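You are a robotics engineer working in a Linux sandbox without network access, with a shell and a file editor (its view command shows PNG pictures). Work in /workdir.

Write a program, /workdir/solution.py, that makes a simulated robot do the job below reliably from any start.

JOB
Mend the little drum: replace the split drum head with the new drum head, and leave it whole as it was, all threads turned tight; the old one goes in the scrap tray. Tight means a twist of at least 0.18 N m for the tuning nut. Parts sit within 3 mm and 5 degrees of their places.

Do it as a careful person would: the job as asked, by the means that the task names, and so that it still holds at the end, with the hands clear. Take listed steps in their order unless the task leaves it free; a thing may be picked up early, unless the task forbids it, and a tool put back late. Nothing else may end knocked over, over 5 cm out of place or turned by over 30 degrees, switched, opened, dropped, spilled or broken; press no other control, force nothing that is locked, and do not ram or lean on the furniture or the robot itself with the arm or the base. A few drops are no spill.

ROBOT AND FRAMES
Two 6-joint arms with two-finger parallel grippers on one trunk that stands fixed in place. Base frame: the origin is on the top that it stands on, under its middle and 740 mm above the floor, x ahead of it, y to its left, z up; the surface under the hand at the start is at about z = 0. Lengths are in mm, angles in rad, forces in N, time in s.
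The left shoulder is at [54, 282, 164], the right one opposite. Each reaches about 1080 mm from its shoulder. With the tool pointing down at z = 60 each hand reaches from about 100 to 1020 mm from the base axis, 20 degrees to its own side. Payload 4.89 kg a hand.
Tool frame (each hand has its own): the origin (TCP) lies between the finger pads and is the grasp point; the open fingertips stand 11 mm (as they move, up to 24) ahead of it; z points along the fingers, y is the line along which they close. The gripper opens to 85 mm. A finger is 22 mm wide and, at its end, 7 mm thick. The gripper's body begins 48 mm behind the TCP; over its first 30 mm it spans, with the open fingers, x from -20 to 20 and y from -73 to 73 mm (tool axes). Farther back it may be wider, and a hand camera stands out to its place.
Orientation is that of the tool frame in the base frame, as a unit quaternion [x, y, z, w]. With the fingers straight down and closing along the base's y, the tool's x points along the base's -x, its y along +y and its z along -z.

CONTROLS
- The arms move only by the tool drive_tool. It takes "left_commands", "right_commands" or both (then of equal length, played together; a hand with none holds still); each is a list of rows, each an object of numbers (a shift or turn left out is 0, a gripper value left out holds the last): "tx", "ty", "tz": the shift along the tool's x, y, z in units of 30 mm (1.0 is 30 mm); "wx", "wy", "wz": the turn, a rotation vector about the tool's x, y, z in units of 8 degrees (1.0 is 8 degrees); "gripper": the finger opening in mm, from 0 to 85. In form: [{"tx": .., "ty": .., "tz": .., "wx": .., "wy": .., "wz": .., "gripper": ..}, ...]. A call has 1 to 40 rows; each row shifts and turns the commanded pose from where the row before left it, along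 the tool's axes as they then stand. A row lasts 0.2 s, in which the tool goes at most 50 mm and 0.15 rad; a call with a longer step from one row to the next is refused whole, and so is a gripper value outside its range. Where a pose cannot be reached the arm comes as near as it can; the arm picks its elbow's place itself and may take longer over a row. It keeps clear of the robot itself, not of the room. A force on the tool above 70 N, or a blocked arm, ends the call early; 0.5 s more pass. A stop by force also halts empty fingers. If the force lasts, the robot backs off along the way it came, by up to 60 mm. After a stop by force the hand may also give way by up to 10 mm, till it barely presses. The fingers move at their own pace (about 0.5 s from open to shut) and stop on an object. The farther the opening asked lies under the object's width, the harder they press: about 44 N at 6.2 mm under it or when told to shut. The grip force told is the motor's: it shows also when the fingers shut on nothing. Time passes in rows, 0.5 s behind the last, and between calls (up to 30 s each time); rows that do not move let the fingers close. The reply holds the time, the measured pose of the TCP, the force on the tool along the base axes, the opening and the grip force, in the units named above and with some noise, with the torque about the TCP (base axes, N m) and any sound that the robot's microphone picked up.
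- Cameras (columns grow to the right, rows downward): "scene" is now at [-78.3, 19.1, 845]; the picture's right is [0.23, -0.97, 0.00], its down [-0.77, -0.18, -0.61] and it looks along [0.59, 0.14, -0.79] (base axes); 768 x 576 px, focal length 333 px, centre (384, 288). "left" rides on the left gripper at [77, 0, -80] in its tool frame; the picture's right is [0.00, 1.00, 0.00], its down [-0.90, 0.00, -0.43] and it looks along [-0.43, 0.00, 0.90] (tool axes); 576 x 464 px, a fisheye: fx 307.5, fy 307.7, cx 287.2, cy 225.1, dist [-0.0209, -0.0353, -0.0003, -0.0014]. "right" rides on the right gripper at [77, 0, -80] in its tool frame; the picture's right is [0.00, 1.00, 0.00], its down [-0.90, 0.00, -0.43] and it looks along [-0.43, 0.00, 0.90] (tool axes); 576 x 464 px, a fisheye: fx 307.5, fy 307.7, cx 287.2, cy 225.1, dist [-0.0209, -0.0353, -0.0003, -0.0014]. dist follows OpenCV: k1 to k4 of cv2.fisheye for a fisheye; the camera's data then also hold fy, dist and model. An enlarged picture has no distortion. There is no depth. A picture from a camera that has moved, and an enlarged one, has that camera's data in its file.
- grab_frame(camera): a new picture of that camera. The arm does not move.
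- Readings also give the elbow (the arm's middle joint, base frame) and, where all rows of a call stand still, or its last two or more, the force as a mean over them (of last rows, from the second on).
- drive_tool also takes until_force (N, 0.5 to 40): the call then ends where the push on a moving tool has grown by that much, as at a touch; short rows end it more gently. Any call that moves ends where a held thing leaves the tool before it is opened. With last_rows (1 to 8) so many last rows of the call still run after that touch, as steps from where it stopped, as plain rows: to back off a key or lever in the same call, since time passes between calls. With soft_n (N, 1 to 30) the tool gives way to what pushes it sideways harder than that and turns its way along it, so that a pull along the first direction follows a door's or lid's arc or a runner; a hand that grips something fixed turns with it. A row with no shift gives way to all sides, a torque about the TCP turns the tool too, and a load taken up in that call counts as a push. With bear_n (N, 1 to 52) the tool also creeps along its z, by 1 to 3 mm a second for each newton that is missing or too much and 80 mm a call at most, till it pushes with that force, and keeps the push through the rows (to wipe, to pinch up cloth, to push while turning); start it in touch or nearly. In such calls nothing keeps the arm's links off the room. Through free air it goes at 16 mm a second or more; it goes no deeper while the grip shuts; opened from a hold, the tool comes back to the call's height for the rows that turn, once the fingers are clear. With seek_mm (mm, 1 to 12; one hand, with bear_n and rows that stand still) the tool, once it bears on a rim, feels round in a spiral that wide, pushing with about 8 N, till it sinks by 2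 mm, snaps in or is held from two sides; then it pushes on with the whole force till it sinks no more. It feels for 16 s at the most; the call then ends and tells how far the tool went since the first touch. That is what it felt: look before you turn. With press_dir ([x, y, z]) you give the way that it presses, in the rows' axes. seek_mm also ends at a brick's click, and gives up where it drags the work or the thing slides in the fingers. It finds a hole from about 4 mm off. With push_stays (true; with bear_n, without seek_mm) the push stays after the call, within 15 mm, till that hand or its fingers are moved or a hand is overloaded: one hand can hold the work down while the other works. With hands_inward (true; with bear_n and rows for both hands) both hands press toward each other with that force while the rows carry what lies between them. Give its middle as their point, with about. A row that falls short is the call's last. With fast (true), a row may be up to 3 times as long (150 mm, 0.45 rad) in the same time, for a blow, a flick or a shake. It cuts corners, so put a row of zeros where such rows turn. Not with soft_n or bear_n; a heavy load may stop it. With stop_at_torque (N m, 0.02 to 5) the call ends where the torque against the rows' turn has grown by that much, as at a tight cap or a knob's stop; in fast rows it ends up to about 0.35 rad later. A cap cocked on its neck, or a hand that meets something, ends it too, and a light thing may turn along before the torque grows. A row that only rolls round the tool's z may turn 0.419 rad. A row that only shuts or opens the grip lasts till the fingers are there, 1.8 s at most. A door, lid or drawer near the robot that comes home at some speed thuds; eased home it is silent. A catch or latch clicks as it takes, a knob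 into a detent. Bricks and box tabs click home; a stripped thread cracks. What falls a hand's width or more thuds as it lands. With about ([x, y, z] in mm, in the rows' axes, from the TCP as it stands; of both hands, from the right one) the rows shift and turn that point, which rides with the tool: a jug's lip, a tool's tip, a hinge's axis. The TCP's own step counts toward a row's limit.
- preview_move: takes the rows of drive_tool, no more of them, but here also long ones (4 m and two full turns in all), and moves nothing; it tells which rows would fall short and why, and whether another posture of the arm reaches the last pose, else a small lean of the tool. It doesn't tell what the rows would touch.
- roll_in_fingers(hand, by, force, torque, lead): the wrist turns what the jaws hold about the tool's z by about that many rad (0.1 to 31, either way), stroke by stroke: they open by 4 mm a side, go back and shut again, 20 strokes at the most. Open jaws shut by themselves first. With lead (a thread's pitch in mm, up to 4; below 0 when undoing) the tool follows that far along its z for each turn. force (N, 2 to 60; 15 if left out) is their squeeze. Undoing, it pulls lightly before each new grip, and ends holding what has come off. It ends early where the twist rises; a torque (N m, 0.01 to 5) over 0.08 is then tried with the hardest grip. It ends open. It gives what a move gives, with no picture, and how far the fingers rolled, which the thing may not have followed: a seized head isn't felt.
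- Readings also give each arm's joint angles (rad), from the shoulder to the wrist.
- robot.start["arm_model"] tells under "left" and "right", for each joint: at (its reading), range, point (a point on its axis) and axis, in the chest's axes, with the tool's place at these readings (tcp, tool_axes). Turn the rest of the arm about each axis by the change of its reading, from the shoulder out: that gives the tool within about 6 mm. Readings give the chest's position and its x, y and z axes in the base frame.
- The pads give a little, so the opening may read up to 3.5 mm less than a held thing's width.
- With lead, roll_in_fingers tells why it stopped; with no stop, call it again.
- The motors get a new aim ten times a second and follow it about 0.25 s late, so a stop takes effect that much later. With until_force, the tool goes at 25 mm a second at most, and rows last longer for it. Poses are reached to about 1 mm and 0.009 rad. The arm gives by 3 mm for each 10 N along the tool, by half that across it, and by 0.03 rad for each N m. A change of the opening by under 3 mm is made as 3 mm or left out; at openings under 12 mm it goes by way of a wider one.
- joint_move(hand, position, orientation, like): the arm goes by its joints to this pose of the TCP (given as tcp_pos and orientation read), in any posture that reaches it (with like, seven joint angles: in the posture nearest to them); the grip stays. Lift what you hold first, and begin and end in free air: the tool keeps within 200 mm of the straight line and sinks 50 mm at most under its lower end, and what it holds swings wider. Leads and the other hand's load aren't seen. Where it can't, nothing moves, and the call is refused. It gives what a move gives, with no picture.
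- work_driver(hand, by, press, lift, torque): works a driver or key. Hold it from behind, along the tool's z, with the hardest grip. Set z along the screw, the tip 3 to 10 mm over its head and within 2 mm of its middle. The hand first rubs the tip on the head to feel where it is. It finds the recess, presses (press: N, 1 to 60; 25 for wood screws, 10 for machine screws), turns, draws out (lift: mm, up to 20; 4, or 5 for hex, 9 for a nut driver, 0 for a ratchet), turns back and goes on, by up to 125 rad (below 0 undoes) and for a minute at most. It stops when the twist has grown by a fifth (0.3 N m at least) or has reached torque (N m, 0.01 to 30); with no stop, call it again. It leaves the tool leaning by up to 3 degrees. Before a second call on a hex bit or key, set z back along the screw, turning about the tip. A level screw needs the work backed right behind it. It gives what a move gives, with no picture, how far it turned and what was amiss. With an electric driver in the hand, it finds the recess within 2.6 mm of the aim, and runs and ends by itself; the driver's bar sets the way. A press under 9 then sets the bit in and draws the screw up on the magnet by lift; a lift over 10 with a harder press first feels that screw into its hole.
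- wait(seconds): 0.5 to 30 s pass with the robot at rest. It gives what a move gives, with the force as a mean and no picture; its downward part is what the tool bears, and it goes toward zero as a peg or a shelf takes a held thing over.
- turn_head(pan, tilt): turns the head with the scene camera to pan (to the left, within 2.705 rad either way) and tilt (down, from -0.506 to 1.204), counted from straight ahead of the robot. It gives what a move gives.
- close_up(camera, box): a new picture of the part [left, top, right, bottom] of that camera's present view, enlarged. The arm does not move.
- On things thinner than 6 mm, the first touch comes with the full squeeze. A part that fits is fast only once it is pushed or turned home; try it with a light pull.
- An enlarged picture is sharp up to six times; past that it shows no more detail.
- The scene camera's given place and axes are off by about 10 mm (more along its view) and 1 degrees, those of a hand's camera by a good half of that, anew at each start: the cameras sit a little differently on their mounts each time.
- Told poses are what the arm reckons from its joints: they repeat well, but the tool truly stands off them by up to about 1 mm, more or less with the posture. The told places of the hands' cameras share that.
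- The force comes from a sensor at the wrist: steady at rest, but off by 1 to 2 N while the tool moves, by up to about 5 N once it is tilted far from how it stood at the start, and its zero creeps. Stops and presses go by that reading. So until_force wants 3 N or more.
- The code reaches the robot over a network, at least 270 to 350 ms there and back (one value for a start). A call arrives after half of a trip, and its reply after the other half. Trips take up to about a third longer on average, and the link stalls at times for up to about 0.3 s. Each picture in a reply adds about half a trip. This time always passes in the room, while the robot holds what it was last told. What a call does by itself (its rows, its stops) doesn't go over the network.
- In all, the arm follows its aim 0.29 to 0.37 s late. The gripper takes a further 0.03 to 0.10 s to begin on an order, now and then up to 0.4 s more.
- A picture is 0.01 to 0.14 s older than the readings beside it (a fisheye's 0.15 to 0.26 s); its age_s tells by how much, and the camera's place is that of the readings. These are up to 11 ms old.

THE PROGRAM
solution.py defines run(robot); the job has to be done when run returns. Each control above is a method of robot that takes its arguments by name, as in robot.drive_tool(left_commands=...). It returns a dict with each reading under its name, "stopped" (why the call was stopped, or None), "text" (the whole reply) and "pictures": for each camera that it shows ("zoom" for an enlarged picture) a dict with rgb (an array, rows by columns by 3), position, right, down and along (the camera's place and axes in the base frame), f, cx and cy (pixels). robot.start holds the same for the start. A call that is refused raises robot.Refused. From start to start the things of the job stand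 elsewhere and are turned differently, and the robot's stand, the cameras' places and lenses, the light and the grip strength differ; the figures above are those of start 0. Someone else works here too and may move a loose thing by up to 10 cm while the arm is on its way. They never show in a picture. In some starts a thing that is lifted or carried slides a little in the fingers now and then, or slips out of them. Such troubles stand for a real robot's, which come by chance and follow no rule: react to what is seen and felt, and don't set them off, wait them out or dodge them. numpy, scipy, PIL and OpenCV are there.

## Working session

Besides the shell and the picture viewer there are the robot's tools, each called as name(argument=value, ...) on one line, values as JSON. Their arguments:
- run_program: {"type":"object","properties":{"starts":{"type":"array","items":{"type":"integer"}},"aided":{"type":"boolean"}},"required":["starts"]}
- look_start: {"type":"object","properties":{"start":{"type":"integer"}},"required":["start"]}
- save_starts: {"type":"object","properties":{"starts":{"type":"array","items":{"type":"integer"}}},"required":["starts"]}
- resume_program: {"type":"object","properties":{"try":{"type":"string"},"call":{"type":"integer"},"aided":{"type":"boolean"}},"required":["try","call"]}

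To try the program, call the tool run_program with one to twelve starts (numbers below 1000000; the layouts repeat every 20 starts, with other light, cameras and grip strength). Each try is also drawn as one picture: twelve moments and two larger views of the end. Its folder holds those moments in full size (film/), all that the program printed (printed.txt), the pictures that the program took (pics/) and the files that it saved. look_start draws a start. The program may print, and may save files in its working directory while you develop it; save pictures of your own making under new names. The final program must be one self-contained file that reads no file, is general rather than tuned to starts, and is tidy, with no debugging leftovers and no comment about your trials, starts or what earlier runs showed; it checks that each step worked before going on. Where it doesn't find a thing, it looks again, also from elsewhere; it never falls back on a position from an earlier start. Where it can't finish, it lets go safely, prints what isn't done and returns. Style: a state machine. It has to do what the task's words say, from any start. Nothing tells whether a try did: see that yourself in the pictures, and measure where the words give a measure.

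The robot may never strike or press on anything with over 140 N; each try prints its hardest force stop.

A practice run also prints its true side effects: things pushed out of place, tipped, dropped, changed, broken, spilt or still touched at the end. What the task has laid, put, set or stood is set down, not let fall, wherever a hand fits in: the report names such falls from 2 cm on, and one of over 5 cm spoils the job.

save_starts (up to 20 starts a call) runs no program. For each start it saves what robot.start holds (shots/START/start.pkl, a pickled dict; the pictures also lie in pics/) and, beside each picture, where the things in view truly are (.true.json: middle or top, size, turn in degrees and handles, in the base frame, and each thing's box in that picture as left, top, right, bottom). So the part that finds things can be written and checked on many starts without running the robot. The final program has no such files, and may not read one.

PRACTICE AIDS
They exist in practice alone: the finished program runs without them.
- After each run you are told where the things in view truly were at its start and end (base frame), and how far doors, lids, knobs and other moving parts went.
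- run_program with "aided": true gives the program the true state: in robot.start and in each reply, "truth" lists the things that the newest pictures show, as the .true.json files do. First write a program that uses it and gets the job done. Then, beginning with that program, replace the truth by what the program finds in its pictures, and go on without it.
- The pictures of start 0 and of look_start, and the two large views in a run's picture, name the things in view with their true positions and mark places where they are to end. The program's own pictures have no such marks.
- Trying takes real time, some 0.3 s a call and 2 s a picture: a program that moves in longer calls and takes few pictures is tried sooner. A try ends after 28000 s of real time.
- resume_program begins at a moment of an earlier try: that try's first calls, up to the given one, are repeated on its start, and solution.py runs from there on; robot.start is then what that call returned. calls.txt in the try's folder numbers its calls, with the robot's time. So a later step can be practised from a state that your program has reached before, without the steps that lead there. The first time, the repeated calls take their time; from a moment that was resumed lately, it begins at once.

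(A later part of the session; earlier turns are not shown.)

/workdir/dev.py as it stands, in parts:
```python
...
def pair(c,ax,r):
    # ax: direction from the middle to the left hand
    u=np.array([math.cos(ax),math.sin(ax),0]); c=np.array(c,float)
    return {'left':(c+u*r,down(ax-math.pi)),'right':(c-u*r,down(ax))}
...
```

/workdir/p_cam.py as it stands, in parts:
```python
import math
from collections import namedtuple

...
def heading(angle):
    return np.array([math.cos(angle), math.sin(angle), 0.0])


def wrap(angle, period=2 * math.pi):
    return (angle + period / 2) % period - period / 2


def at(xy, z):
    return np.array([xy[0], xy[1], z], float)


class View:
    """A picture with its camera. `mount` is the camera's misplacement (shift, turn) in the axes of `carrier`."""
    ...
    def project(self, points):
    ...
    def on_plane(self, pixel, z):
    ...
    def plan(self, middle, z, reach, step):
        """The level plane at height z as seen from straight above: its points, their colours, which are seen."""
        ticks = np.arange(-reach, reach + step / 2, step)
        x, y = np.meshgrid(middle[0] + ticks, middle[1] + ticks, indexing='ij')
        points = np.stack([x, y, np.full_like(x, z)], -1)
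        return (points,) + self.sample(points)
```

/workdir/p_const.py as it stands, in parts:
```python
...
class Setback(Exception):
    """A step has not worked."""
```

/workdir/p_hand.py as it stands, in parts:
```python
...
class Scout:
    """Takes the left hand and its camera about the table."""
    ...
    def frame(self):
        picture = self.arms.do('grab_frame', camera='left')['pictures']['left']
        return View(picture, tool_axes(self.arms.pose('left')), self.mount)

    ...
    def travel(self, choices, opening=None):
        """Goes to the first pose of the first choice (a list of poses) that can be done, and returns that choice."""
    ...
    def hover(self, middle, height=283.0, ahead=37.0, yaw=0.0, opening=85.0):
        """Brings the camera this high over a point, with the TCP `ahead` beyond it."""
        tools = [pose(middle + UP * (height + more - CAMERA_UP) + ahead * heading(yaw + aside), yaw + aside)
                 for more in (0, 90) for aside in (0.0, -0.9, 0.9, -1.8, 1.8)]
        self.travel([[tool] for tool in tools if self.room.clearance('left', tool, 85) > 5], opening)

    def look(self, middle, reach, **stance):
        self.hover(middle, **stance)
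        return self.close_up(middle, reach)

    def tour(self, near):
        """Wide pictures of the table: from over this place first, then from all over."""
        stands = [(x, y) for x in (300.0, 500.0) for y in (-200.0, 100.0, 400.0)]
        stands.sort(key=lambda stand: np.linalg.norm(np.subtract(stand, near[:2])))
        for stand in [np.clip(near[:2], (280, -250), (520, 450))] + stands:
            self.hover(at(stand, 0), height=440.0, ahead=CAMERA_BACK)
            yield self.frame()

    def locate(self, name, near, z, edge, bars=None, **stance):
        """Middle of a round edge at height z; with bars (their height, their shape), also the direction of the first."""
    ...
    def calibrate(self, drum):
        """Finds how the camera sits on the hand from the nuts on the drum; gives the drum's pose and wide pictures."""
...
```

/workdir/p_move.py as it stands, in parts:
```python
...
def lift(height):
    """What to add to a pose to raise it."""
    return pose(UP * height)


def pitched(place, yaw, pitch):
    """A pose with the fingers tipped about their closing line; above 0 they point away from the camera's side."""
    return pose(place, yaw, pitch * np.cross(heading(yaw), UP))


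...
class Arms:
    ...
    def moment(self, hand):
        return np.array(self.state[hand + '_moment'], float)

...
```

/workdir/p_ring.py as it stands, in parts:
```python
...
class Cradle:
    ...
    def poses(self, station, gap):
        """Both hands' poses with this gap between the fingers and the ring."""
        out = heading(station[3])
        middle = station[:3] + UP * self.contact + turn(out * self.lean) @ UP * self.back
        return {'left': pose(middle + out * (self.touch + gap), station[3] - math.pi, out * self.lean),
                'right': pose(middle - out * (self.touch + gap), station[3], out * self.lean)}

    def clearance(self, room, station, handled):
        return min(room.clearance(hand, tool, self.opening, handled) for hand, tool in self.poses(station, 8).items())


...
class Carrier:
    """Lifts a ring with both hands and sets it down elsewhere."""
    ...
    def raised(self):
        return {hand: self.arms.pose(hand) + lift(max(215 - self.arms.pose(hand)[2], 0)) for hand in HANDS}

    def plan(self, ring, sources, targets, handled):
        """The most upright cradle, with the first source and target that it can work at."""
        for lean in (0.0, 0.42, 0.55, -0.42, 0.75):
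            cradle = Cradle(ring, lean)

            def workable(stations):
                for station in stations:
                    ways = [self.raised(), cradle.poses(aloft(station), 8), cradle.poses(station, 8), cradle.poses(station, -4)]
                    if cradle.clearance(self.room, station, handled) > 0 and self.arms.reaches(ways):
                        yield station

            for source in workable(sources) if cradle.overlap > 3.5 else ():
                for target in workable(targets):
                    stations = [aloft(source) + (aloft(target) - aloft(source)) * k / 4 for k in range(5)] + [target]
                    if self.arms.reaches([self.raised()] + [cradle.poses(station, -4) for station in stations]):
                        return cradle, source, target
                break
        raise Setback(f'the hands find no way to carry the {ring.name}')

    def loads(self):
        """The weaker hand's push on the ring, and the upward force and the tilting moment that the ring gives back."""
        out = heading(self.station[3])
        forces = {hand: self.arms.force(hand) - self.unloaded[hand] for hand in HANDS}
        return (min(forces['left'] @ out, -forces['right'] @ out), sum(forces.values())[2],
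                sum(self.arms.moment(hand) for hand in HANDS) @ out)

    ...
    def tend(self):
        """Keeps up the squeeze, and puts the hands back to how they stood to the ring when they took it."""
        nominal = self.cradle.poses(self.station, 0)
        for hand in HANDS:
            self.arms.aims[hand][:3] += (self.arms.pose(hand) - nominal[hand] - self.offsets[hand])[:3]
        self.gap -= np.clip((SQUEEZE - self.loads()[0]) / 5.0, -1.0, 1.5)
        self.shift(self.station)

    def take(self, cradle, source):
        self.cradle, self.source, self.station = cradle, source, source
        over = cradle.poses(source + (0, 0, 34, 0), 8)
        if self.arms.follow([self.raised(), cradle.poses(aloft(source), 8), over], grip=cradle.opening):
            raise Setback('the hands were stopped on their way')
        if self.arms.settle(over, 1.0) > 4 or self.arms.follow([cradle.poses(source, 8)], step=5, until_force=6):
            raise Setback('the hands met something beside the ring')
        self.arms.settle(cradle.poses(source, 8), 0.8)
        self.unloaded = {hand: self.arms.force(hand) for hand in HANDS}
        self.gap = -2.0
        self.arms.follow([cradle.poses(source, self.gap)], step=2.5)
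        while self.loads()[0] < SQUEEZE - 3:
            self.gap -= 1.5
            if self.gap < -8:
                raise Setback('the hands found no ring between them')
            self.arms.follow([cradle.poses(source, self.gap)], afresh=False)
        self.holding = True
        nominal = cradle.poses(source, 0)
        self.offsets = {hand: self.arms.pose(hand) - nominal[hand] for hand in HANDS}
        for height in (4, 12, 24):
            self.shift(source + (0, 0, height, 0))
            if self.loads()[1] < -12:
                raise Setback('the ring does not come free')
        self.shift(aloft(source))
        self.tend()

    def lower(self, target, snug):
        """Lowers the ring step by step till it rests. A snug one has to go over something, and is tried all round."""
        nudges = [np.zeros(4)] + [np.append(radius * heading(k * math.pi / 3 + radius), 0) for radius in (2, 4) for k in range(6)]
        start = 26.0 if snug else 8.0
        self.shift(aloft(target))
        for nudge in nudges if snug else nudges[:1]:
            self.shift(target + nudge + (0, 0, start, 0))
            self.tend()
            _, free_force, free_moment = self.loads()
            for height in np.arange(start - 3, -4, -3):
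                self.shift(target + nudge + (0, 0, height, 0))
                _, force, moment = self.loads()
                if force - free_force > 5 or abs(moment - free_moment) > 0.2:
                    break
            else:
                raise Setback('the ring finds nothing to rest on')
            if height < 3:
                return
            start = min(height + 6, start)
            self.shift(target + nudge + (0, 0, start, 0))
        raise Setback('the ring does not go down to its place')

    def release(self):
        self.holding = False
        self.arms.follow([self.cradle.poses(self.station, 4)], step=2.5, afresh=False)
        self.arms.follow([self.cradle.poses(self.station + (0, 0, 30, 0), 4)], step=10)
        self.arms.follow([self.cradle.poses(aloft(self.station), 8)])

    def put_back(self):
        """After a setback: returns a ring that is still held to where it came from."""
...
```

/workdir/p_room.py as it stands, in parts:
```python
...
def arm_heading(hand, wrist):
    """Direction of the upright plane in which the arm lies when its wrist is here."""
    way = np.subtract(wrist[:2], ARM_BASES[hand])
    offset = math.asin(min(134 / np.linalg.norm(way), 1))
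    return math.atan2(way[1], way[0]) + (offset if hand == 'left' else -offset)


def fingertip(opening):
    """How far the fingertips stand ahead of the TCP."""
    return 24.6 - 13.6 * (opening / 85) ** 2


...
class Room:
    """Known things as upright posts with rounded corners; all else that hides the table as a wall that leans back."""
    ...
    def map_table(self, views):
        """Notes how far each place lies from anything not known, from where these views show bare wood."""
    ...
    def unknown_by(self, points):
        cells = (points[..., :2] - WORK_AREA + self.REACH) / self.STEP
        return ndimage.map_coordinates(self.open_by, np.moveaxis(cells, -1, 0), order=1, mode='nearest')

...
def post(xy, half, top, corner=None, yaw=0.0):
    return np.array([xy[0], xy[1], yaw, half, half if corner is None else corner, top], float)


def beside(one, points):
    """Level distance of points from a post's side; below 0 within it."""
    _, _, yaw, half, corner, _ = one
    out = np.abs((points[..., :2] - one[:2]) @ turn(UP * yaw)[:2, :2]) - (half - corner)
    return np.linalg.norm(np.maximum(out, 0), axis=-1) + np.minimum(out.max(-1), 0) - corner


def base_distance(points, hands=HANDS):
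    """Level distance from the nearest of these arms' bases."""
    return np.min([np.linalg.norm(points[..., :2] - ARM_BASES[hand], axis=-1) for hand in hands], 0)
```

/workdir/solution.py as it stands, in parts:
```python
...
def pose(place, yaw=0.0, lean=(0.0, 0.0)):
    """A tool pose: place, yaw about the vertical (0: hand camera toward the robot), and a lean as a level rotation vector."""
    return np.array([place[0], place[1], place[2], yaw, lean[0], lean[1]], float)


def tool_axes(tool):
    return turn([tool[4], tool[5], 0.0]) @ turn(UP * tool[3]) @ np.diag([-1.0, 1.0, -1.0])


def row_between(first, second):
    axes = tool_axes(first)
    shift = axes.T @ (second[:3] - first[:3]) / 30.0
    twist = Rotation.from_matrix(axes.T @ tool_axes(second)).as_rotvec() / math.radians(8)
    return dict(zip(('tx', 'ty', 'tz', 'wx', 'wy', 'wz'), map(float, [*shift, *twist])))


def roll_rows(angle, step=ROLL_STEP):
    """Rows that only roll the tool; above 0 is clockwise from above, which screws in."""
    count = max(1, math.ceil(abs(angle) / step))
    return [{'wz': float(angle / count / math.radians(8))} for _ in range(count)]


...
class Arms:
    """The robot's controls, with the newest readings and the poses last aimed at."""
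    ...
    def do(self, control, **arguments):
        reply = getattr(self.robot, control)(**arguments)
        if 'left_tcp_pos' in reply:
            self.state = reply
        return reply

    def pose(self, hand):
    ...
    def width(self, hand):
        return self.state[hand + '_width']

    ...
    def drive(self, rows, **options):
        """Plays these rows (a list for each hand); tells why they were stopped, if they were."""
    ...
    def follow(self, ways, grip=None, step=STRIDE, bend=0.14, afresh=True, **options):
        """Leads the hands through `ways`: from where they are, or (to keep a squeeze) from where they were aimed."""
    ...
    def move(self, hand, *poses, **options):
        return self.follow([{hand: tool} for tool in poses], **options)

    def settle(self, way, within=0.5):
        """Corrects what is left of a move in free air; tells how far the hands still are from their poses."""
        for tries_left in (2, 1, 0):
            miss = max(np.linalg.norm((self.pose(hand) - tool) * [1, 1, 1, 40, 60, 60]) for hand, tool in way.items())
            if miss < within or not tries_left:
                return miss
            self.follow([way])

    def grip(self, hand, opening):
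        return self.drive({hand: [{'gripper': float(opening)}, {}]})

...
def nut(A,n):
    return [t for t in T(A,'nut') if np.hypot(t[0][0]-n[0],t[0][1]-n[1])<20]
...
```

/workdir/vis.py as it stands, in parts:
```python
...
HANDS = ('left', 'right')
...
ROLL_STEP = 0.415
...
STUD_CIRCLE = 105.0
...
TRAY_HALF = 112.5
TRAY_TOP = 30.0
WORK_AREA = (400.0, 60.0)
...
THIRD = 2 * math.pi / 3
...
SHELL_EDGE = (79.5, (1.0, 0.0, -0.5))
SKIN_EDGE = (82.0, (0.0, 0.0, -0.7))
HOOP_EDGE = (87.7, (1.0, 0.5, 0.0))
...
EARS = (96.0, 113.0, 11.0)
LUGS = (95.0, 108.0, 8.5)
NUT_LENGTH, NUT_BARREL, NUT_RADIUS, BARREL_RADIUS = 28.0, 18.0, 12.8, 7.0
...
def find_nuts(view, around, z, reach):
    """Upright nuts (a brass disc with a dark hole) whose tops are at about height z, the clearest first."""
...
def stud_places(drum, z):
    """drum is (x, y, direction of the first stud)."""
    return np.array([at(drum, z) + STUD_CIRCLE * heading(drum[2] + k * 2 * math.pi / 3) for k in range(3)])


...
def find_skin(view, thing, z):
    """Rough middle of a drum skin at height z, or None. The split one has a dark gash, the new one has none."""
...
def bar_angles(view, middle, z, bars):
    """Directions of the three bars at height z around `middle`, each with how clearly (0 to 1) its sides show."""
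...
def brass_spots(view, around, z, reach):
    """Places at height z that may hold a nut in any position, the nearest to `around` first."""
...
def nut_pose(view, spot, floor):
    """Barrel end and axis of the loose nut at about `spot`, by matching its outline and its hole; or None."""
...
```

```bash
cd /workdir && python3 - <<'E'
s=open('/workdir/p_ring.py').read()
s=s.replace('''        self.offsets = {hand: self.arms.pose(hand) - nominal[hand] for hand in HANDS}
''','''        self.offsets = {hand: (self.arms.pose(hand) - nominal[hand])[:3] for hand in HANDS}
        off_middle = heading(source[3]) * (sum(self.offsets.values()) @ heading(source[3])) / 2
        self.offsets = {hand: offset - off_middle for hand, offset in self.offsets.items()}
''')
s=s.replace("+= (self.arms.pose(hand) - nominal[hand] - self.offsets[hand])[:3]","+= (self.arms.pose(hand) - nominal[hand])[:3] - self.offsets[hand]")
s=s.replace('''        start = 26.0 if snug else 8.0
''','''        start = 26.0 if snug else 8.0
        target = target + (0, 0, 0 if snug else max(-self.cradle.lowest, 0), 0)
''')
s=s.replace("np.arange(start - 3, -4, -3)","np.arange(start - 3, -5, -3)")
s=s.replace("self.arms.follow([self.cradle.poses(self.station, 4)], step=2.5, afresh=False)","self.arms.follow([self.cradle.poses(self.station + (0, 0, 2, 0), 4)], step=2.5, afresh=False)")
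open('/workdir/p_ring.py','w').write(s)
E
cat > p_nut.py <<'E'


# ---------------------------------------------------------------- handling the tuning nuts

def nearest_yaws(yaw=0.0, count=12):
    """Yaws all round, the nearest to this one first."""
    return [yaw + k * 2 * math.pi / count for k in sorted(range(1 - count // 2, count // 2 + 1), key=abs)]


def wrist_yaw(place, yaw):
    """The same direction as `yaw`, counted so that the left wrist is within its range at this place."""
    middle = arm_heading('left', place)
    return middle + np.clip(wrap(yaw - middle), -WRIST_RANGE - 0.1, WRIST_RANGE + 0.1)


class NutHand:
    """What the left hand does with a nut."""

    def __init__(self, scout):
        self.scout, self.arms, self.room = scout, scout.arms, scout.room
        self.carrying = False

    def has_nut(self):
        return 22.0 < self.arms.width('left') < 29.0

    def come_down(self, tools, opening, handled=(), above=24.0):
        """Takes the first of these poses that is clear, and feels down to it from above with the jaws open."""
        clear = [(self.room.clearance('left', tool, opening, handled), tool) for tool in tools]
        tools = [tool for gap, tool in sorted(clear, key=lambda pair: -min(pair[0], 8.0)) if gap > -4]
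        over, tool = self.scout.travel([[tool + lift(above), tool] for tool in tools], opening)
        self.arms.settle({'left': over})
        if self.arms.move('left', tool, step=5, until_force=5):
            raise Setback('the fingers met something on their way to the nut')
        return tool

    def leave(self, height=45.0):
        self.arms.grip('left', NUT_WIDE)
        self.carrying = False
        self.arms.move('left', self.arms.pose('left') + lift(height))

    def sweep(self, stud):
        """The widest range of yaws through which the hand can turn over this stud."""
        yaws = arm_heading('left', stud) + np.linspace(-WRIST_RANGE, WRIST_RANGE, 29)
        tools = [pose(at(stud, NUT_TOP + OVER_NUT), yaw) for yaw in yaws]
        labels, count = ndimage.label([self.room.clearance('left', tool, NUT_LOOSE, ['drum']) > 3 for tool in tools])
        free = yaws[labels == np.bincount(labels)[1:].argmax() + 1] if count else yaws[:1]
        if free[-1] - free[0] < 1.2:
            raise Setback('the hand has no room to turn at the nut')
        return free[0], free[-1]

    def regrip(self, stud, height, yaw):
        """Rows that open the jaws round the nut, roll them to this yaw and shut them again."""
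        here = self.arms.pose('left')
        centring = row_between(pose(here, yaw, here[4:]), pose(at(stud, height), yaw))
        return [{'gripper': NUT_LOOSE}] + roll_rows(here[3] - yaw) + [centring, {'gripper': NUT_SHUT}]

    def screw_rows(self, angle, step=ROLL_STEP):
        """Rows that turn the nut (above 0: in) and follow its thread."""
        return roll_rows(angle / 2, step) + [{'tz': float(angle / 2 / math.pi * PITCH / 30)}] + roll_rows(angle / 2, step)

    def pulls_off(self, height):
        """Pulls lightly; a nut that is on its thread holds, and the hand goes back."""
        before = self.arms.pose('left')
        if not self.arms.move('left', before + lift(height), step=2, until_force=3.5):
            return True
        self.arms.move('left', before + lift(0.3))
        return False

    def unscrew(self, stud):
        """Ends with the nut in the hand, above its stud."""
        low, high = self.sweep(stud)
        height, turned = NUT_TOP + OVER_NUT, 0.0
        self.come_down([pose(at(stud, height), low)], NUT_LOOSE + 5, ['drum'])
        self.arms.grip('left', NUT_SHUT)
        while self.has_nut() and turned < 75:
            rows = self.regrip(stud, height, low) if turned else []
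            stopped = self.arms.drive({'left': rows + self.screw_rows(low - high)})
            if stopped:
                raise Setback('the hand was stopped at the nut: ' + stopped)
            turned += high - low
            height += (high - low) / 2 / math.pi * PITCH
            if turned > 39 and self.has_nut() and self.pulls_off(16.0):
                self.carrying = True
                return
        raise Setback('the nut does not come off in the fingers')

    def start_on(self, stud):
        """Puts the held nut on this stud and turns it till its thread has caught; gives how far it has turned."""
        low, high = self.sweep(stud)
        over = pose(at(stud, NUT_TOP + OVER_NUT + 22), high)
        self.scout.travel([[over]])
        for _ in range(3):
            if not self.has_nut():
                raise Setback('the nut has slipped out of the fingers')
            self.arms.settle({'left': over})
            if not self.arms.move('left', over + lift(-22), step=2, until_force=4):
                raise Setback('the nut found no stud')
            if self.arms.pose('left')[2] > NUT_TOP + OVER_NUT + 9.5:
                self.arms.do('drive_tool', left_commands=[{}] * 3, bear_n=5, seek_mm=5)
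            self.arms.drive({'left': self.screw_rows(high - low)}, stop_at_torque=0.2)
            turned = high - self.arms.pose('left')[3]
            if self.has_nut() and not self.pulls_off(5.0):
                self.carrying = False
                return turned
            self.arms.move('left', pose(over, self.arms.pose('left')[3]))
            self.arms.drive({'left': roll_rows(self.arms.pose('left')[3] - high)})
        raise Setback('the nut does not catch its thread')

    def run_down(self, angle):
        """Turns the nut that the hand is on further in, by this angle or till it bears."""
        stud = self.arms.pose('left')[:3]
        low, high = self.sweep(stud)
        while angle > 0.5:
            stroke = min(angle, high - low)
            self.arms.drive({'left': self.regrip(stud, stud[2], low + stroke)})
            if not self.has_nut():
                raise Setback('the fingers have lost the nut on its stud')
            if self.arms.drive({'left': self.screw_rows(stroke)}, stop_at_torque=0.12):
                break
            angle -= stroke
            stud[2] -= stroke / 2 / math.pi * PITCH

    def tighten(self, stud):
        """Turns the nut by one stroke at the most; gives the twist that it then takes, and how far it went."""
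        low, high = self.sweep(stud)
        self.come_down([pose(at(stud, NUT_TOP + OVER_NUT + 0.5), high)], NUT_LOOSE + 5, ['drum'])
        unloaded = self.arms.moment('left')[2]
        self.arms.grip('left', NUT_SHUT - 3)
        if not self.has_nut():
            raise Setback('the fingers find no nut to tighten')
        twist = 0.0
        if self.arms.drive({'left': roll_rows(high - low - 0.7, 0.15)}, stop_at_torque=0.15):
            while twist < TIGHT and self.arms.pose('left')[3] > low:
                self.arms.drive({'left': roll_rows(0.1)})
                twist = unloaded - self.arms.moment('left')[2]
        turned = high - self.arms.pose('left')[3]
        self.leave()
        return twist, turned

    def set_down(self, places):
        """Stands the held nut upright at the first of these places that the hand can get to; gives the place."""
        tools = [pose(at(place, NUT_LENGTH + OVER_NUT), yaw) for place in places for yaw in nearest_yaws(count=4)]
        return self.put(tool for tool in tools if self.room.clearance('left', tool, NUT_WIDE) > 10)[:2]

    def put(self, tools):
        """Lowers the held nut toward the first of these poses that can be had, till it touches, and lets go."""
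        _, tool = self.scout.travel([tool + lift(14), tool] for tool in tools)
        if self.arms.width('left') < 11 or not self.arms.move('left', tool + lift(-8), step=3, until_force=3.5):
            self.leave()
            raise Setback('the nut has slipped out of the fingers')
        self.leave()
        return tool

    def pick(self, end, axis, handled):
        """Takes an upright nut by its head, and lifts it."""
        top = end + axis * (NUT_LENGTH + OVER_NUT)
        self.come_down([pose(top, wrist_yaw(top, yaw)) for yaw in nearest_yaws()], NUT_WIDE, handled)
        self.arms.grip('left', NUT_SHUT)
        if not self.has_nut():
            raise Setback('the fingers closed on no nut')
        self.carrying = True

    def tip_over(self, end, axis, handled, places):
        """Takes a nut that stands on its head and lays it down, or one that lies and stands it up; gives its new place."""
        final = -math.radians(57)
        if axis[2] < -0.9:
            pitch, shut, tips = final + math.radians(85), 2 * BARREL_RADIUS - 6, end + axis * 12
            yaws, rest = nearest_yaws(), NUT_RADIUS
        else:
            pitch, shut = final + math.acos(axis[2]), NUT_SHUT
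            yaws, rest = [math.atan2(-axis[1], -axis[0])], 0.0
            tips = end + axis * (NUT_LENGTH - 5) + tool_axes(pitched(end, yaws[0], pitch))[:, 2] * 6
        tools = [pitched(tips, wrist_yaw(tips, yaw), pitch) for yaw in yaws]
        tools = [tool - pose(tool_axes(tool)[:, 2] * fingertip(shut + 6)) for tool in tools]
        self.come_down(tools, NUT_WIDE, handled, above=34.0)
        self.arms.grip('left', shut)
        if not shut + 3 < self.arms.width('left') < shut + 11:
            raise Setback('the fingers closed on no nut')
        self.carrying = True
        tool = self.arms.pose('left')
        held = (end - tool[:3]) @ tool_axes(tool)
        self.arms.move('left', tool + lift(60))
        ends = [pitched(at(place, rest), arm_heading('left', place) + aside, final)
                for place in places for aside in (1.6, -1.6, 2.1, -2.1, 2.6, -2.6, 1.2, -1.2)]
        tools = (end - pose(tool_axes(end) @ held) for end in ends)
        tool = self.put(tool for tool in tools if self.room.clearance('left', tool, NUT_WIDE) > 2)
        return (tool[:3] + tool_axes(tool) @ held)[:2]
E
cat > p_job.py <<'E'


# ---------------------------------------------------------------- the job

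class Mender:
    """The job as a state machine. Each state looks before it acts, checks what it did, and gives the next state."""

    STEPS = {'survey': 'finding the drum, the new head and the tray',
             'nuts_off': 'taking the tuning nuts off',
             'hoop_off': 'taking the hoop off',
             'old_head_out': 'putting the split head in the scrap tray',
             'new_head_on': 'putting the new head on',
             'hoop_on': 'putting the hoop back',
             'nuts_on': 'putting the tuning nuts back',
             'tighten': 'tightening the tuning nuts',
             'inspect': 'checking the finished drum'}

    def __init__(self, robot):
        self.arms, self.room = Arms(robot), Room()
        self.scout = Scout(self.arms, self.room)
        self.nuts, self.carrier = NutHand(self.scout), Carrier(self.arms, self.room)
        self.drum = self.new_head = self.tray = self.hoop = None
        self.loose, self.lost, self.mounted = [], 0, []

    # ---- what is known

    def note_drum(self, middle, angle):
        """Notes the drum's pose, keeping the studs' numbers as they were."""
        known = 0.0 if self.drum is None else self.drum[2]
        self.drum = np.array([middle[0], middle[1], known + wrap(angle - known, THIRD)])
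        self.room.things['drum'] = [post(middle, 89, 117)] + [post(stud, 15, 128) for stud in self.studs()]

    def note_hoop(self, middle, angle):
        self.hoop = np.array([middle[0], middle[1], angle])
        self.room.things['hoop'] = [post(middle, 89, 21)] + [post(ear, 14, 4) for ear in stud_places(self.hoop, 0)]

    def note_new_head(self, middle):
        self.new_head = middle[:2]
        self.room.things['new head'] = [post(middle, 88, 45)]

    def note_tray(self, tray):
        self.tray = tray
        self.room.things['tray'] = [post(tray, TRAY_HALF + 2, TRAY_TOP, corner=12, yaw=tray[2])]

    def note_nuts(self, places):
        self.loose = list(places)
        self.room.things['nuts'] = [post(place, 15, 29) for place in places]

    def studs(self):
        return stud_places(self.drum, NUT_TOP)

    def drum_stations(self, z):
        """The ways for two hands to stand at the drum between its studs."""
        return self.stations(self.drum, z, [self.drum[2] + math.pi / 2 + k * THIRD for k in range(3)])

    @staticmethod
    def stations(xy, z, directions):
        """Stations at a place, those with the hands most nearly side by side first."""
        asides = sorted((wrap(direction - math.pi / 2, math.pi) for direction in directions), key=abs)
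        return [np.array([xy[0], xy[1], z, math.pi / 2 + aside]) for aside in asides if abs(aside) < 1.3]

    def hoop_stations(self):
        """Stations at which the hoop can lie on the table, the roomiest near the drum first."""
        places = self.room.places(15.0)
        places = places[(base_distance(places) > 310) & (base_distance(places, ['left']) < 900)
                        & (base_distance(places, ['right']) < 900)]
        rim = [HOOP.radius * heading(k * math.pi / 8) for k in range(16)] + [np.zeros(3)]
        room = self.room.gap(places[:, None] + rim, ['hoop']).min(1)
        places, room = places[room > 8], room[room > 8]
        rated = []
        for aside in (0.0, 0.35, -0.35, 0.7, -0.7):
            outs = [115 * heading(aside + k * math.pi / 3) for k in range(6)]
            outs += [115 * heading(aside + side * math.pi / 2) for side in (-1, 1)]
            spare = np.minimum(room, self.room.gap(places[:, None] + outs, ['hoop']).min(1))
            worth = np.minimum(spare, 40) - 0.05 * np.linalg.norm(places[:, :2] - self.drum[:2], axis=1) - 10 * abs(aside)
            rated += [(value, np.append(place, math.pi / 2 + aside)) for value, place, gap in zip(worth, places, spare) if gap > 4]
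        chosen = []
        for _, station in sorted(rated, key=lambda pair: -pair[0]):
            if len(chosen) < 10 and all(np.linalg.norm((station - other) * (1, 1, 1, 100)) > 50 for other in chosen):
                chosen.append(station)
        return chosen

    def nut_places(self, near, apart=70.0):
        """Free places for a nut, the roomiest near this place first."""
        places = self.room.places()
        reach = base_distance(places, ['left'])
        places = places[(reach > 330) & (reach < 680)]
        room = np.minimum(self.room.gap(places, ['nuts']), 110)
        for other in self.loose:
            room[np.linalg.norm(places[:, :2] - other, axis=1) < apart] = 0
        worth = room - 0.1 * np.linalg.norm(places[:, :2] - near[:2], axis=1)
        chosen = []
        for k in np.argsort(-worth):
            if room[k] > 35 and len(chosen) < 12 and all(np.linalg.norm(places[k] - other) > 45 for other in chosen):
                chosen.append(places[k])
        return chosen

    # ---- looking

    def rest(self, hands=HANDS):
        self.arms.follow([self.carrier.raised(), {hand: pose(RESTS[hand]) if hand in hands else self.carrier.raised()[hand]
                                                  for hand in HANDS}], grip=None)

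    def scene(self):
        return View(self.arms.do('grab_frame', camera='scene')['pictures']['scene'])

    def search(self, name, views, finder, near=WORK_AREA):
        """What the finder finds first in these pictures, or else on a tour of the table."""
        for view in itertools.chain(views, self.scout.tour(near)):
            found = finder(view)
            if found is not None:
                return found
        raise Setback(f'the {name} is not to be seen')

    def see_hoop_on_drum(self, **stance):
        """Looks at the drum with its hoop on; gives the hoop's height over its seat, the ears' places, and the nuts'."""
        top = HOOP_SEAT + HOOP_HEIGHT
        middle, _, view = self.scout.locate('drum', self.drum, top, HOOP_EDGE, **stance)
        nuts = [nut for nut in find_nuts(view, middle, NUT_TOP, 125.0)
                if abs(np.linalg.norm((nut - middle)[:2]) - STUD_CIRCLE) < 7]
        ears = [at(middle, NUT_TOP) + STUD_CIRCLE * heading(angle)
                for angle, shown in bar_angles(view, middle, HOOP_SEAT + EAR_THICKNESS, EARS) if shown > 0.4]
        marks = nuts + [ear for ear in ears if all(np.linalg.norm(ear - nut) > 60 for nut in nuts)]
        if len(marks) < 2:
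            raise Setback('the studs are not to be seen')
        self.note_drum(middle, np.angle(sum(complex(*(mark - middle)[:2]) ** 3 for mark in marks)) / 3)

        def by_stud(places):
            return {k: place for k, stud in enumerate(self.studs()) for place in places if np.linalg.norm(place - stud) < 8}

        return middle[2] - top, {**dict(enumerate(self.studs())), **by_stud(marks)}, by_stud(nuts)

    def see_bare_drum(self, z, edge):
        """Looks at the drum without its hoop; gives how much higher than z this edge lies, and the picture."""
        middle, angle, view = self.scout.locate('drum', self.drum, z, edge, (LUG_TOP, LUGS))
        self.note_drum(middle, angle)
        return middle[2] - z, view

    def see_tray(self):
        """Looks at the tray; tells whether the split head lies in it."""
        view = self.scout.look(at(self.tray, TRAY_TOP), 190.0, height=340.0)
        self.note_tray(self.search('tray', [view], find_tray, self.tray))
        head = find_skin(view, 'split head', TRAY_FLOOR + HEAD_HEIGHT)
        return head is not None and np.linalg.norm(head[:2] - self.tray[:2]) < 35

    def floor_under(self, place):
        """Height and name of what a nut at this place rests on."""
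        if np.linalg.norm(place[:2] - self.drum[:2]) < 80:
            return HEAD_SEAT + HEAD_HEIGHT, ['drum', 'nuts']
        if beside(self.room.things['tray'][0], place) < -8:
            return TRAY_FLOOR, ['tray', 'nuts']
        return 0.0, ['nuts']

    def find_loose_nut(self, near, others):
        """A nut that is on no stud and none of `others`, as near to this place as may be: its barrel's end and axis."""
        tried = list(others)
        views = itertools.chain([self.scout.look(at(near, 14), 150.0)], self.scout.tour(near))
        for view in views:
            for level in (0.0, HEAD_SEAT + HEAD_HEIGHT):
                for spot in brass_spots(view, near, level + 14, 520.0):
                    floor = self.floor_under(spot)[0]
                    seen = view.on_plane(view.project(spot), NUT_TOP - 8)
                    if (abs(floor - level) > 20 or self.room.unknown_by(spot) < -25 or base_distance(spot) < 110
                            or np.linalg.norm(self.studs() - seen, axis=1).min() < 25
                            or any(np.linalg.norm(spot[:2] - place) < 22 for place in tried)):
                        continue
                    tried.append(spot[:2])
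                    close = self.scout.look(at(spot, floor + 14), 45.0, height=175.0, ahead=5.0)
                    found = nut_pose(close, at(spot, floor + 14), floor)
                    if found:
                        return found
        raise Setback('a tuning nut is not to be found')

    def fetch_nut(self, near):
        """Finds a nut that is not one of those noted as standing about, rights it if need be, and takes it."""
        for _ in range(6):
            end, axis = self.find_loose_nut(near, self.loose)
            self.stray = near = (end + axis * NUT_BARREL)[:2]
            handled = self.floor_under(near)[1]
            if axis[2] > 0.9:
                self.nuts.pick(end, axis, handled)
                return
            self.stray = near = self.nuts.tip_over(end, axis, handled, self.nut_places(near, 90.0))
        raise Setback('a tuning nut does not stay upright')

    def park_nut(self):
        self.note_nuts(self.loose + [self.nuts.set_down(self.nut_places(self.drum))])
        self.stray = None

    # ---- the states

    def survey(self):
        self.rest()
        scene = self.scene()
        drum = self.search('drum', [scene], lambda view: find_skin(view, 'split head', HEAD_SEAT + HEAD_HEIGHT))
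        drum, frames = self.scout.calibrate(drum)
        self.note_drum(drum, drum[2])
        for stand in ((430.0, -200.0), (350.0, 380.0), (520.0, 380.0)):
            self.scout.hover(at(stand, 0), height=460.0, ahead=CAMERA_BACK)
            frames.append(self.scout.frame())
        views = frames[:3:-1] + frames[:4] + [scene]
        self.note_new_head(self.search('new head', views, lambda view: find_skin(view, 'new head', BLOCK_SEAT + HEAD_HEIGHT)))
        self.note_tray(self.search('tray', views, find_tray))
        self.room.map_table(frames)
        places = self.hoop_stations()
        if not places:
            raise Setback('there is no room on the table for the hoop')
        self.note_hoop(places[0], places[0][3] - math.pi / 2)
        self.stray = None
        return 'nuts_off'

    def nuts_off(self):
        if self.stray is not None:
            self.fetch_nut(self.stray)
            self.park_nut()
        _, _, nuts = self.see_hoop_on_drum()
        if not nuts:
            if len(self.loose) < 3:
                raise Setback('a tuning nut is unaccounted for')
            return 'hoop_off'
        stud = nuts[min(nuts)]
        self.nuts.unscrew(stud)
        self.stray = stud[:2]
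        self.park_nut()
        return 'nuts_off'

    def carry(self, ring, sources, targets, handled, snug):
        cradle, source, target = self.carrier.plan(ring, sources, targets, handled)
        self.carrier.take(cradle, source)
        self.carrier.lower(target, snug)
        self.carrier.release()
        self.rest(['right'])
        return source, target

    def hoop_off(self):
        self.see_hoop_on_drum()
        source, target = self.carry(HOOP, self.drum_stations(HOOP_SEAT), self.hoop_stations(), ['drum', 'hoop'], False)
        self.note_hoop(target, self.drum[2] + target[3] - source[3])
        return 'old_head_out'

    def old_head_out(self):
        if self.see_tray():
            return 'new_head_on'
        self.see_bare_drum(HEAD_SEAT + HEAD_HEIGHT, SKIN_EDGE)
        corners = [self.tray[2] + corner + aside for corner in (math.pi / 4, -math.pi / 4) for aside in (-0.12, 0.12)]
        self.carry(OLD_HEAD, self.drum_stations(HEAD_SEAT), self.stations(self.tray, TRAY_FLOOR, corners), ['drum', 'tray'], False)
        return 'old_head_out'

    def new_head_on(self):
        self.see_bare_drum(SHELL_TOP, SHELL_EDGE)
        middle, _, _ = self.scout.locate('new head', self.new_head, BLOCK_SEAT + HEAD_HEIGHT, SKIN_EDGE)
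        self.note_new_head(middle)
        sources = self.stations(middle, BLOCK_SEAT, math.pi / 2 + np.array([0.0, 0.3, -0.3, 0.6, -0.6]))
        self.carry(NEW_HEAD, sources, self.drum_stations(HEAD_SEAT), ['drum', 'new head'], True)
        self.room.things['new head'] = [post(middle, 52, 43)]
        return 'hoop_on'

    def hoop_on(self):
        high, _ = self.see_bare_drum(HEAD_SEAT + HEAD_HEIGHT, SKIN_EDGE)
        if abs(high) > 3.5:
            raise Setback('the new head does not sit on the shell')
        middle, angle, _ = self.scout.locate('hoop', self.hoop, HOOP_HEIGHT, HOOP_EDGE, (EAR_THICKNESS, EARS))
        self.note_hoop(middle, angle)
        sources = self.stations(middle, 0.0, [angle + math.pi / 2 + k * THIRD for k in range(3)])
        fitting = lambda source: [target for target in self.drum_stations(HOOP_SEAT)
                                  if abs(wrap(angle + target[3] - source[3] - self.drum[2], THIRD)) < 0.1]
        self.carry(HOOP, sources, fitting, ['drum', 'hoop'], True)
        del self.room.things['hoop']
        return 'nuts_on'

    def nuts_on(self):
        if self.stray is None:
            self.stray = self.loose[-1]
            self.note_nuts(self.loose[:-1])
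        self.fetch_nut(self.stray)
        high, studs, nuts = self.see_hoop_on_drum(ahead=58.0, opening=None)
        free = [k for k in studs if k not in nuts and k not in self.mounted]
        self.stray = studs[free[0]][:2]
        turned = self.nuts.start_on(studs[free[0]])
        self.mounted.append(free[0])
        self.stray = None
        self.nuts.run_down(RUN_DOWN - turned)
        self.nuts.leave()
        return 'nuts_on' if len(self.mounted) < 3 else 'tighten'

    def tighten(self):
        settled = 0
        for _ in range(8):
            _, studs, _ = self.see_hoop_on_drum()
            for k in range(3):
                twist, turned = self.nuts.tighten(studs[k])
                settled = (settled + 1 if turned < 0.8 else 1) if twist >= TIGHT else 0
                if settled == 3:
                    return 'inspect'
        raise Setback('the nuts do not all come tight')

    def inspect(self):
        high, _, nuts = self.see_hoop_on_drum()
        if len(nuts) < 3 or abs(high) > 3:
            raise Setback('the hoop or a nut is not in its place')
        if not self.see_tray():
            raise Setback('the split head is not in the tray')
        return 'done'

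    # ---- the machine

    def let_go(self):
        """Sets down whatever the hands hold and takes them out of the way."""
        self.carrier.put_back()
        if self.nuts.carrying and self.nuts.has_nut():
            try:
                self.stray = self.nuts.set_down(self.nut_places(self.drum))
            except Setback:
                pass
        if self.arms.pose('left')[2] < 200:
            self.nuts.leave()
        self.nuts.carrying = False
        self.rest()

    def work(self, state='survey'):
        setbacks = Counter()
        while state != 'done':
            try:
                state = getattr(self, state)()
            except Setback as setback:
                print(f'Setback while {self.STEPS[state]}: {setback}.')
                self.let_go()
                setbacks[state] += 1
                if setbacks[state] > 5:
                    steps = list(self.STEPS)
                    print('Not done: ' + '; '.join(self.STEPS[step] for step in steps[steps.index(state):]) + '.')
                    return
        self.rest()
        print('The drum has its new head, its nuts are tight, and the split head is in the scrap tray.')


def run(robot):
    Mender(robot).work()
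E
python3 - <<'E'
s=open('/workdir/p_cam.py').read()
s=s.replace('import math\nfrom collections import namedtuple','import itertools\nimport math\nfrom collections import Counter, namedtuple')
open('/workdir/p_cam.py','w').write(s)
s=open('/workdir/p_ring.py').read()
s=s.replace("for target in workable(targets):","for target in workable(targets(source) if callable(targets) else targets):")
open('/workdir/p_ring.py','w').write(s)
E
cat > devlog.py <<'E'


# ======== development wrapper
import pickle, os, time, traceback, sys
np.set_printoptions(suppress=True,precision=2,linewidth=200)
_log=open('log.txt','w'); _n=[0]
def L(*a):
    print(*a,file=_log); _log.flush()
_do=Arms.do
def _do2(self,control,**kw):
    r=_do(self,control,**kw); _n[0]+=1
    if control in('drive_tool','wait','roll_in_fingers'):
        hs=[h for h in HANDS if h+'_commands' in kw] or ['left']
        st=[f.name for f in traceback.extract_stack()[:-1] if f.name not in('drive','follow','move','work','run','_run_code','_run_module_as_main','<module>','run_path','_run_module_code','wrapped')]
        L(f"{_n[0]} t={r['time_s']} {'>'.join(st[-3:])} n={len(kw.get(hs[0]+'_commands',[]))}",' | '.join(f"{h[0]} {self.pose(h)[:4]} F={r[h+'_contact_force']} M={r[h+'_moment']} w={r[h+'_width']}" for h in hs),(r['stopped'] or '')[:110],[l for l in r['text'].split('\n') if l.startswith(('sound','heard','sank','went'))] or '')
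    elif control in('close_up','grab_frame'):
        L(_n[0],control,[(t['name'][:9],t['centre'],t['yaw'],t['tilt']) for t in r.get('truth',[]) if 'centre' in t and any(k in t['name'] for k in('nut','hoop','head'))])
    return r
Arms.do=_do2
_reach=Arms.reaches
def _reach2(self,ways):
    ok=_reach(self,ways); _n[0]+=1
    if not ok: L(_n[0],'unreachable',{h:p[:4] for h,p in ways[-1].items()})
    return ok
Arms.reaches=_reach2
def _wrap(cls,name,show=True):
    f=getattr(cls,name)
    def wrapped(self,*a,**k):
        r=f(self,*a,**k)
        short=lambda x:[short(y) for y in x] if isinstance(x,(tuple,list)) else '' if isinstance(x,View) else round(x,2) if isinstance(x,float) else x.lean if isinstance(x,Cradle) else x
        L('   =',name,short(r)); return r
    setattr(cls,name,wrapped)
for c,ns in ((Scout,('locate','calibrate')),(Carrier,('plan','loads')),(NutHand,('tighten','start_on','sweep')),(Mender,('find_loose_nut','see_hoop_on_drum','see_tray'))):
    for n in ns:
        if n!='loads': _wrap(c,n)
def _state(name):
    f=getattr(Mender,name)
    def wrapped(self):
        keep={k:v for k,v in self.__dict__.items() if k not in('arms','scout','nuts','carrier','room')}
        pickle.dump(dict(state=name,keep=keep,things=self.room.things,open_by=self.room.open_by,mount=self.scout.mount),open(f'state_{_n[0]+BASE}.pkl','wb'))
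        print(f"[{_n[0]+BASE}] t={self.arms.state['time_s']} {name}"); L('#####',name,_n[0]+BASE)
        if name==STOP: raise SystemExit
        return f(self)
    setattr(Mender,name,wrapped)
for n in Mender.STEPS: _state(n)
def run(robot):
    m=Mender(robot); state='survey'
    if RESUME:
        d=pickle.loads(RESUME); m.__dict__.update(d['keep']); m.room.things=d['things']; m.room.open_by=d['open_by']; m.scout.mount=d['mount']; state=d['state']
    try: m.work(state)
    except SystemExit: pass
E
cat > build.py <<'E'
import sys,os,glob
# build.py final | dev [stop=STATE] [resume=TRY:CALL] [extra=file]
parts='p_cam p_const p_see p_move p_room p_hand p_ring p_nut p_job'.split()
s=''.join(open(p+'.py').read() for p in parts)
open('vis.py','w').write(s)
o=dict(a.split('=') for a in sys.argv[2:])
if sys.argv[1]=='dev':
    res=None; base=0
    if 'resume' in o:
        t,c=o['resume'].split(':'); res=open(glob.glob(f'runs/{t}*/state_{c}.pkl')[0],'rb').read(); base=int(c)
    s+=f"\nSTOP={o.get('stop')!r}\nBASE={base}\nRESUME={res!r}\n"+open('devlog.py').read()
    if 'extra' in o: s+='\n'+open(o['extra']).read()
open('solution.py','w').write(s); compile(s,'solution.py','exec')
E
python3 build.py dev stop=nuts_off; python3 -m pyflakes vis.py 2>&1 | head
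```

```text
python3.13: No module named pyflakes
```

run_program(starts=[1,3,9,11,16,19], aided=true)

```text
start 1: the program ran to its end; ended at 38 s after 28 calls; force stops 0; side effects: none; picture: runs/015_start1/film.png
truly, at the start (base frame, mm): drum shell middle [276.0, 50.0, 58.0], turned -112.0 degrees; new drum head middle [318.0, 354.0, 37.0], turned 152.0 degrees; drum hoop middle [276.0, 50.0, 106.0], turned -112.0 degrees; tuning nut middle [362.0, 16.0, 113.0], turned -112.0 degrees; tuning nut middle [248.0, 159.0, 113.0], turned -112.0 degrees; tuning nut middle [182.0, -10.0, 113.0], turned -112.0 degrees; split drum head middle [264.0, 55.0, 95.0], turned -112.0 degrees; scrap top [400.0, -230.0, 4.0], turned -90.0 degrees; drum leaflet middle [688.0, -20.0, 133.0], turned -83.0 degrees; scrap tray middle [400.0, -230.0, 15.0], turned -90.0 degrees; stock box middle [760.0, 450.0, 28.0], turned -89.0 degrees; round block middle [318.0, 354.0, 21.0], turned 152.0 degrees; single sleeve middle [688.0, -452.0, 10.0], turned -89.0 degrees; single sleeve middle [693.0, -447.0, 6.0], turned -89.0 degrees; single sleeve middle [693.0, -454.0, 2.0], turned -93.0 degrees
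truly, at the end (base frame, mm): drum shell middle [276.0, 50.0, 58.0], turned -112.0 degrees; new drum head middle [318.0, 354.0, 37.0], turned 152.0 degrees; drum hoop middle [276.0, 50.0, 106.0], turned -112.0 degrees; tuning nut middle [362.0, 16.0, 113.0], turned -112.0 degrees; tuning nut middle [248.0, 159.0, 113.0], turned -112.0 degrees; tuning nut middle [182.0, -10.0, 113.0], turned -112.0 degrees; split drum head middle [264.0, 55.0, 95.0], turned -112.0 degrees; scrap top [400.0, -230.0, 4.0], turned -90.0 degrees; stock box middle [760.0, 450.0, 28.0], turned -89.0 degrees
[1] t=0.0 survey
[28] t=37.5 nuts_off

start 3: the program ran to its end; ended at 36 s after 28 calls; force stops 0; side effects: none; picture: runs/015_start3/film.png
truly, at the start (base frame, mm): drum shell middle [327.0, 164.0, 58.0], turned -57.0 degrees; new drum head middle [306.0, 448.0, 37.0], turned 169.0 degrees; drum hoop middle [328.0, 165.0, 106.0], turned -57.0 degrees; tuning nut middle [405.0, 214.0, 113.0], turned -57.0 degrees; tuning nut middle [223.0, 206.0, 113.0], turned -57.0 degrees; tuning nut middle [321.0, 52.0, 113.0], turned -57.0 degrees; split drum head middle [316.0, 157.0, 95.0], turned -57.0 degrees; scrap top [350.0, -130.0, 4.0], turned -90.0 degrees; drum leaflet middle [634.0, 145.0, 133.0], turned -104.0 degrees; stock box middle [710.0, 550.0, 28.0], turned -89.0 degrees; scrap tray middle [350.0, -130.0, 15.0], turned -90.0 degrees; pencil middle [725.0, 730.0, 3.0], turned -70.0 degrees
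truly, at the end (base frame, mm): drum shell middle [327.0, 164.0, 58.0], turned -57.0 degrees; new drum head middle [306.0, 448.0, 37.0], turned 169.0 degrees; drum hoop middle [328.0, 165.0, 106.0], turned -57.0 degrees; tuning nut middle [405.0, 214.0, 113.0], turned -57.0 degrees; tuning nut middle [223.0, 206.0, 113.0], turned -57.0 degrees; tuning nut middle [321.0, 52.0, 113.0], turned -57.0 degrees; split drum head middle [316.0, 157.0, 95.0], turned -57.0 degrees; scrap top [350.0, -130.0, 4.0], turned -90.0 degrees; drum leaflet middle [634.0, 145.0, 133.0], turned -104.0 degrees; stock box middle [710.0, 550.0, 28.0], turned -89.0 degrees
[1] t=0.0 survey
[28] t=35.7 nuts_off

start 9: the program ran to its end; ended at 36 s after 28 calls; force stops 0; side effects: none; picture: runs/015_start9/film.png
truly, at the start (base frame, mm): drum shell middle [493.0, 84.0, 58.0], turned -95.0 degrees; new drum head middle [409.0, 329.0, 37.0], turned -167.0 degrees; drum hoop middle [494.0, 84.0, 106.0], turned -95.0 degrees; tuning nut middle [585.0, 75.0, 113.0], turned -95.0 degrees; tuning nut middle [436.0, 180.0, 113.0], turned -95.0 degrees; tuning nut middle [420.0, -1.0, 113.0], turned -95.0 degrees; split drum head middle [480.0, 85.0, 95.0], turned -95.0 degrees; scrap top [400.0, -230.0, 4.0], turned -90.0 degrees; scrap tray middle [400.0, -230.0, 15.0], turned -90.0 degrees; drum leaflet middle [723.0, 10.0, 133.0], turned -89.0 degrees
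truly, at the end (base frame, mm): drum shell middle [493.0, 84.0, 58.0], turned -95.0 degrees; new drum head middle [409.0, 329.0, 37.0], turned -167.0 degrees; drum hoop middle [494.0, 84.0, 106.0], turned -95.0 degrees; tuning nut middle [585.0, 75.0, 113.0], turned -95.0 degrees; tuning nut middle [436.0, 180.0, 113.0], turned -95.0 degrees; tuning nut middle [420.0, -1.0, 113.0], turned -95.0 degrees; split drum head middle [480.0, 85.0, 95.0], turned -95.0 degrees; scrap top [400.0, -230.0, 4.0], turned -90.0 degrees; stock box middle [760.0, 450.0, 28.0], turned -89.0 degrees; round block middle [409.0, 329.0, 21.0], turned -167.0 degrees
[1] t=0.0 survey
[28] t=35.5 nuts_off

start 11: the program ran to its end; ended at 36 s after 28 calls; force stops 0; side effects: none; picture: runs/015_start11/film.png
truly, at the start (base frame, mm): drum shell middle [184.0, 60.0, 58.0], turned -102.0 degrees; new drum head middle [323.0, 338.0, 37.0], turned -173.0 degrees; drum hoop middle [185.0, 60.0, 106.0], turned -102.0 degrees; tuning nut middle [275.0, 41.0, 113.0], turned -102.0 degrees; tuning nut middle [139.0, 162.0, 113.0], turned -102.0 degrees; tuning nut middle [102.0, -16.0, 113.0], turned -102.0 degrees; split drum head middle [172.0, 63.0, 95.0], turned -102.0 degrees; scrap top [400.0, -230.0, 4.0], turned -90.0 degrees; scrap tray middle [400.0, -230.0, 15.0], turned -90.0 degrees; drum leaflet middle [674.0, 125.0, 133.0], turned -99.0 degrees; single sleeve middle [688.0, -452.0, 10.0], turned -89.0 degrees; single sleeve middle [693.0, -447.0, 6.0], turned -89.0 degrees; single sleeve middle [693.0, -454.0, 2.0], turned -93.0 degrees
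truly, at the end (base frame, mm): drum shell middle [184.0, 60.0, 58.0], turned -102.0 degrees; new drum head middle [323.0, 338.0, 37.0], turned -173.0 degrees; drum hoop middle [185.0, 60.0, 106.0], turned -102.0 degrees; tuning nut middle [275.0, 41.0, 113.0], turned -102.0 degrees; tuning nut middle [139.0, 162.0, 113.0], turned -102.0 degrees; tuning nut middle [102.0, -16.0, 113.0], turned -102.0 degrees; split drum head middle [172.0, 63.0, 95.0], turned -102.0 degrees; scrap top [400.0, -230.0, 4.0], turned -90.0 degrees; stock box middle [760.0, 450.0, 28.0], turned -89.0 degrees; drum leaflet middle [674.0, 125.0, 133.0], turned -99.0 degrees
[1] t=0.0 survey
[28] t=35.4 nuts_off

start 16: the program ran to its end; ended at 35 s after 28 calls; force stops 0; side effects: none; picture: runs/015_start16/film.png
truly, at the start (base frame, mm): drum shell middle [294.0, 41.0, 58.0], turned -78.0 degrees; new drum head middle [380.0, 359.0, 37.0], turned -147.0 degrees; drum hoop middle [295.0, 42.0, 106.0], turned -78.0 degrees; tuning nut middle [384.0, 60.0, 113.0], turned -78.0 degrees; tuning nut middle [212.0, 117.0, 113.0], turned -78.0 degrees; tuning nut middle [249.0, -61.0, 113.0], turned -78.0 degrees; split drum head middle [282.0, 39.0, 95.0], turned -78.0 degrees; scrap top [400.0, -230.0, 4.0], turned -90.0 degrees; round block middle [380.0, 359.0, 21.0], turned -147.0 degrees; drum leaflet middle [686.0, -16.0, 133.0], turned -86.0 degrees; scrap tray middle [400.0, -230.0, 15.0], turned -90.0 degrees; single sleeve middle [688.0, -452.0, 10.0], turned -89.0 degrees; single sleeve middle [693.0, -447.0, 6.0], turned -89.0 degrees; single sleeve middle [693.0, -454.0, 2.0], turned -93.0 degrees; stock box middle [760.0, 450.0, 28.0],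 turned -89.0 degrees
truly, at the end (base frame, mm): drum shell middle [294.0, 41.0, 58.0], turned -78.0 degrees; new drum head middle [380.0, 359.0, 37.0], turned -147.0 degrees; drum hoop middle [295.0, 42.0, 106.0], turned -78.0 degrees; tuning nut middle [384.0, 60.0, 113.0], turned -78.0 degrees; tuning nut middle [212.0, 117.0, 113.0], turned -78.0 degrees; tuning nut middle [249.0, -61.0, 113.0], turned -78.0 degrees; split drum head middle [282.0, 39.0, 95.0], turned -78.0 degrees; scrap top [400.0, -230.0, 4.0], turned -90.0 degrees; stock box middle [760.0, 450.0, 28.0], turned -89.0 degrees; round block middle [380.0, 359.0, 21.0], turned -147.0 degrees
[1] t=0.0 survey
[28] t=34.4 nuts_off

start 19: the program ran to its end; ended at 37 s after 28 calls; force stops 0; side effects: none; picture: runs/015_start19/film.png
truly, at the start (base frame, mm): drum shell middle [242.0, 138.0, 58.0], turned -72.0 degrees; new drum head middle [259.0, 397.0, 37.0], turned 159.0 degrees; drum hoop middle [243.0, 138.0, 106.0], turned -72.0 degrees; tuning nut middle [330.0, 167.0, 113.0], turned -72.0 degrees; tuning nut middle [152.0, 204.0, 113.0], turned -72.0 degrees; tuning nut middle [209.0, 31.0, 113.0], turned -72.0 degrees; split drum head middle [230.0, 134.0, 95.0], turned -72.0 degrees; scrap top [350.0, -130.0, 4.0], turned -90.0 degrees; drum leaflet middle [629.0, 105.0, 133.0], turned -95.0 degrees; scrap tray middle [350.0, -130.0, 15.0], turned -90.0 degrees; stock box middle [710.0, 550.0, 28.0], turned -89.0 degrees
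truly, at the end (base frame, mm): drum shell middle [242.0, 138.0, 58.0], turned -72.0 degrees; new drum head middle [259.0, 397.0, 37.0], turned 159.0 degrees; drum hoop middle [243.0, 138.0, 106.0], turned -72.0 degrees; tuning nut middle [330.0, 167.0, 113.0], turned -72.0 degrees; tuning nut middle [152.0, 204.0, 113.0], turned -72.0 degrees; tuning nut middle [209.0, 31.0, 113.0], turned -72.0 degrees; split drum head middle [230.0, 134.0, 95.0], turned -72.0 degrees; scrap top [350.0, -130.0, 4.0], turned -90.0 degrees; drum leaflet middle [629.0, 105.0, 133.0], turned -95.0 degrees; stock box middle [710.0, 550.0, 28.0], turned -89.0 degrees
[1] t=0.0 survey
[28] t=36.6 nuts_off
```

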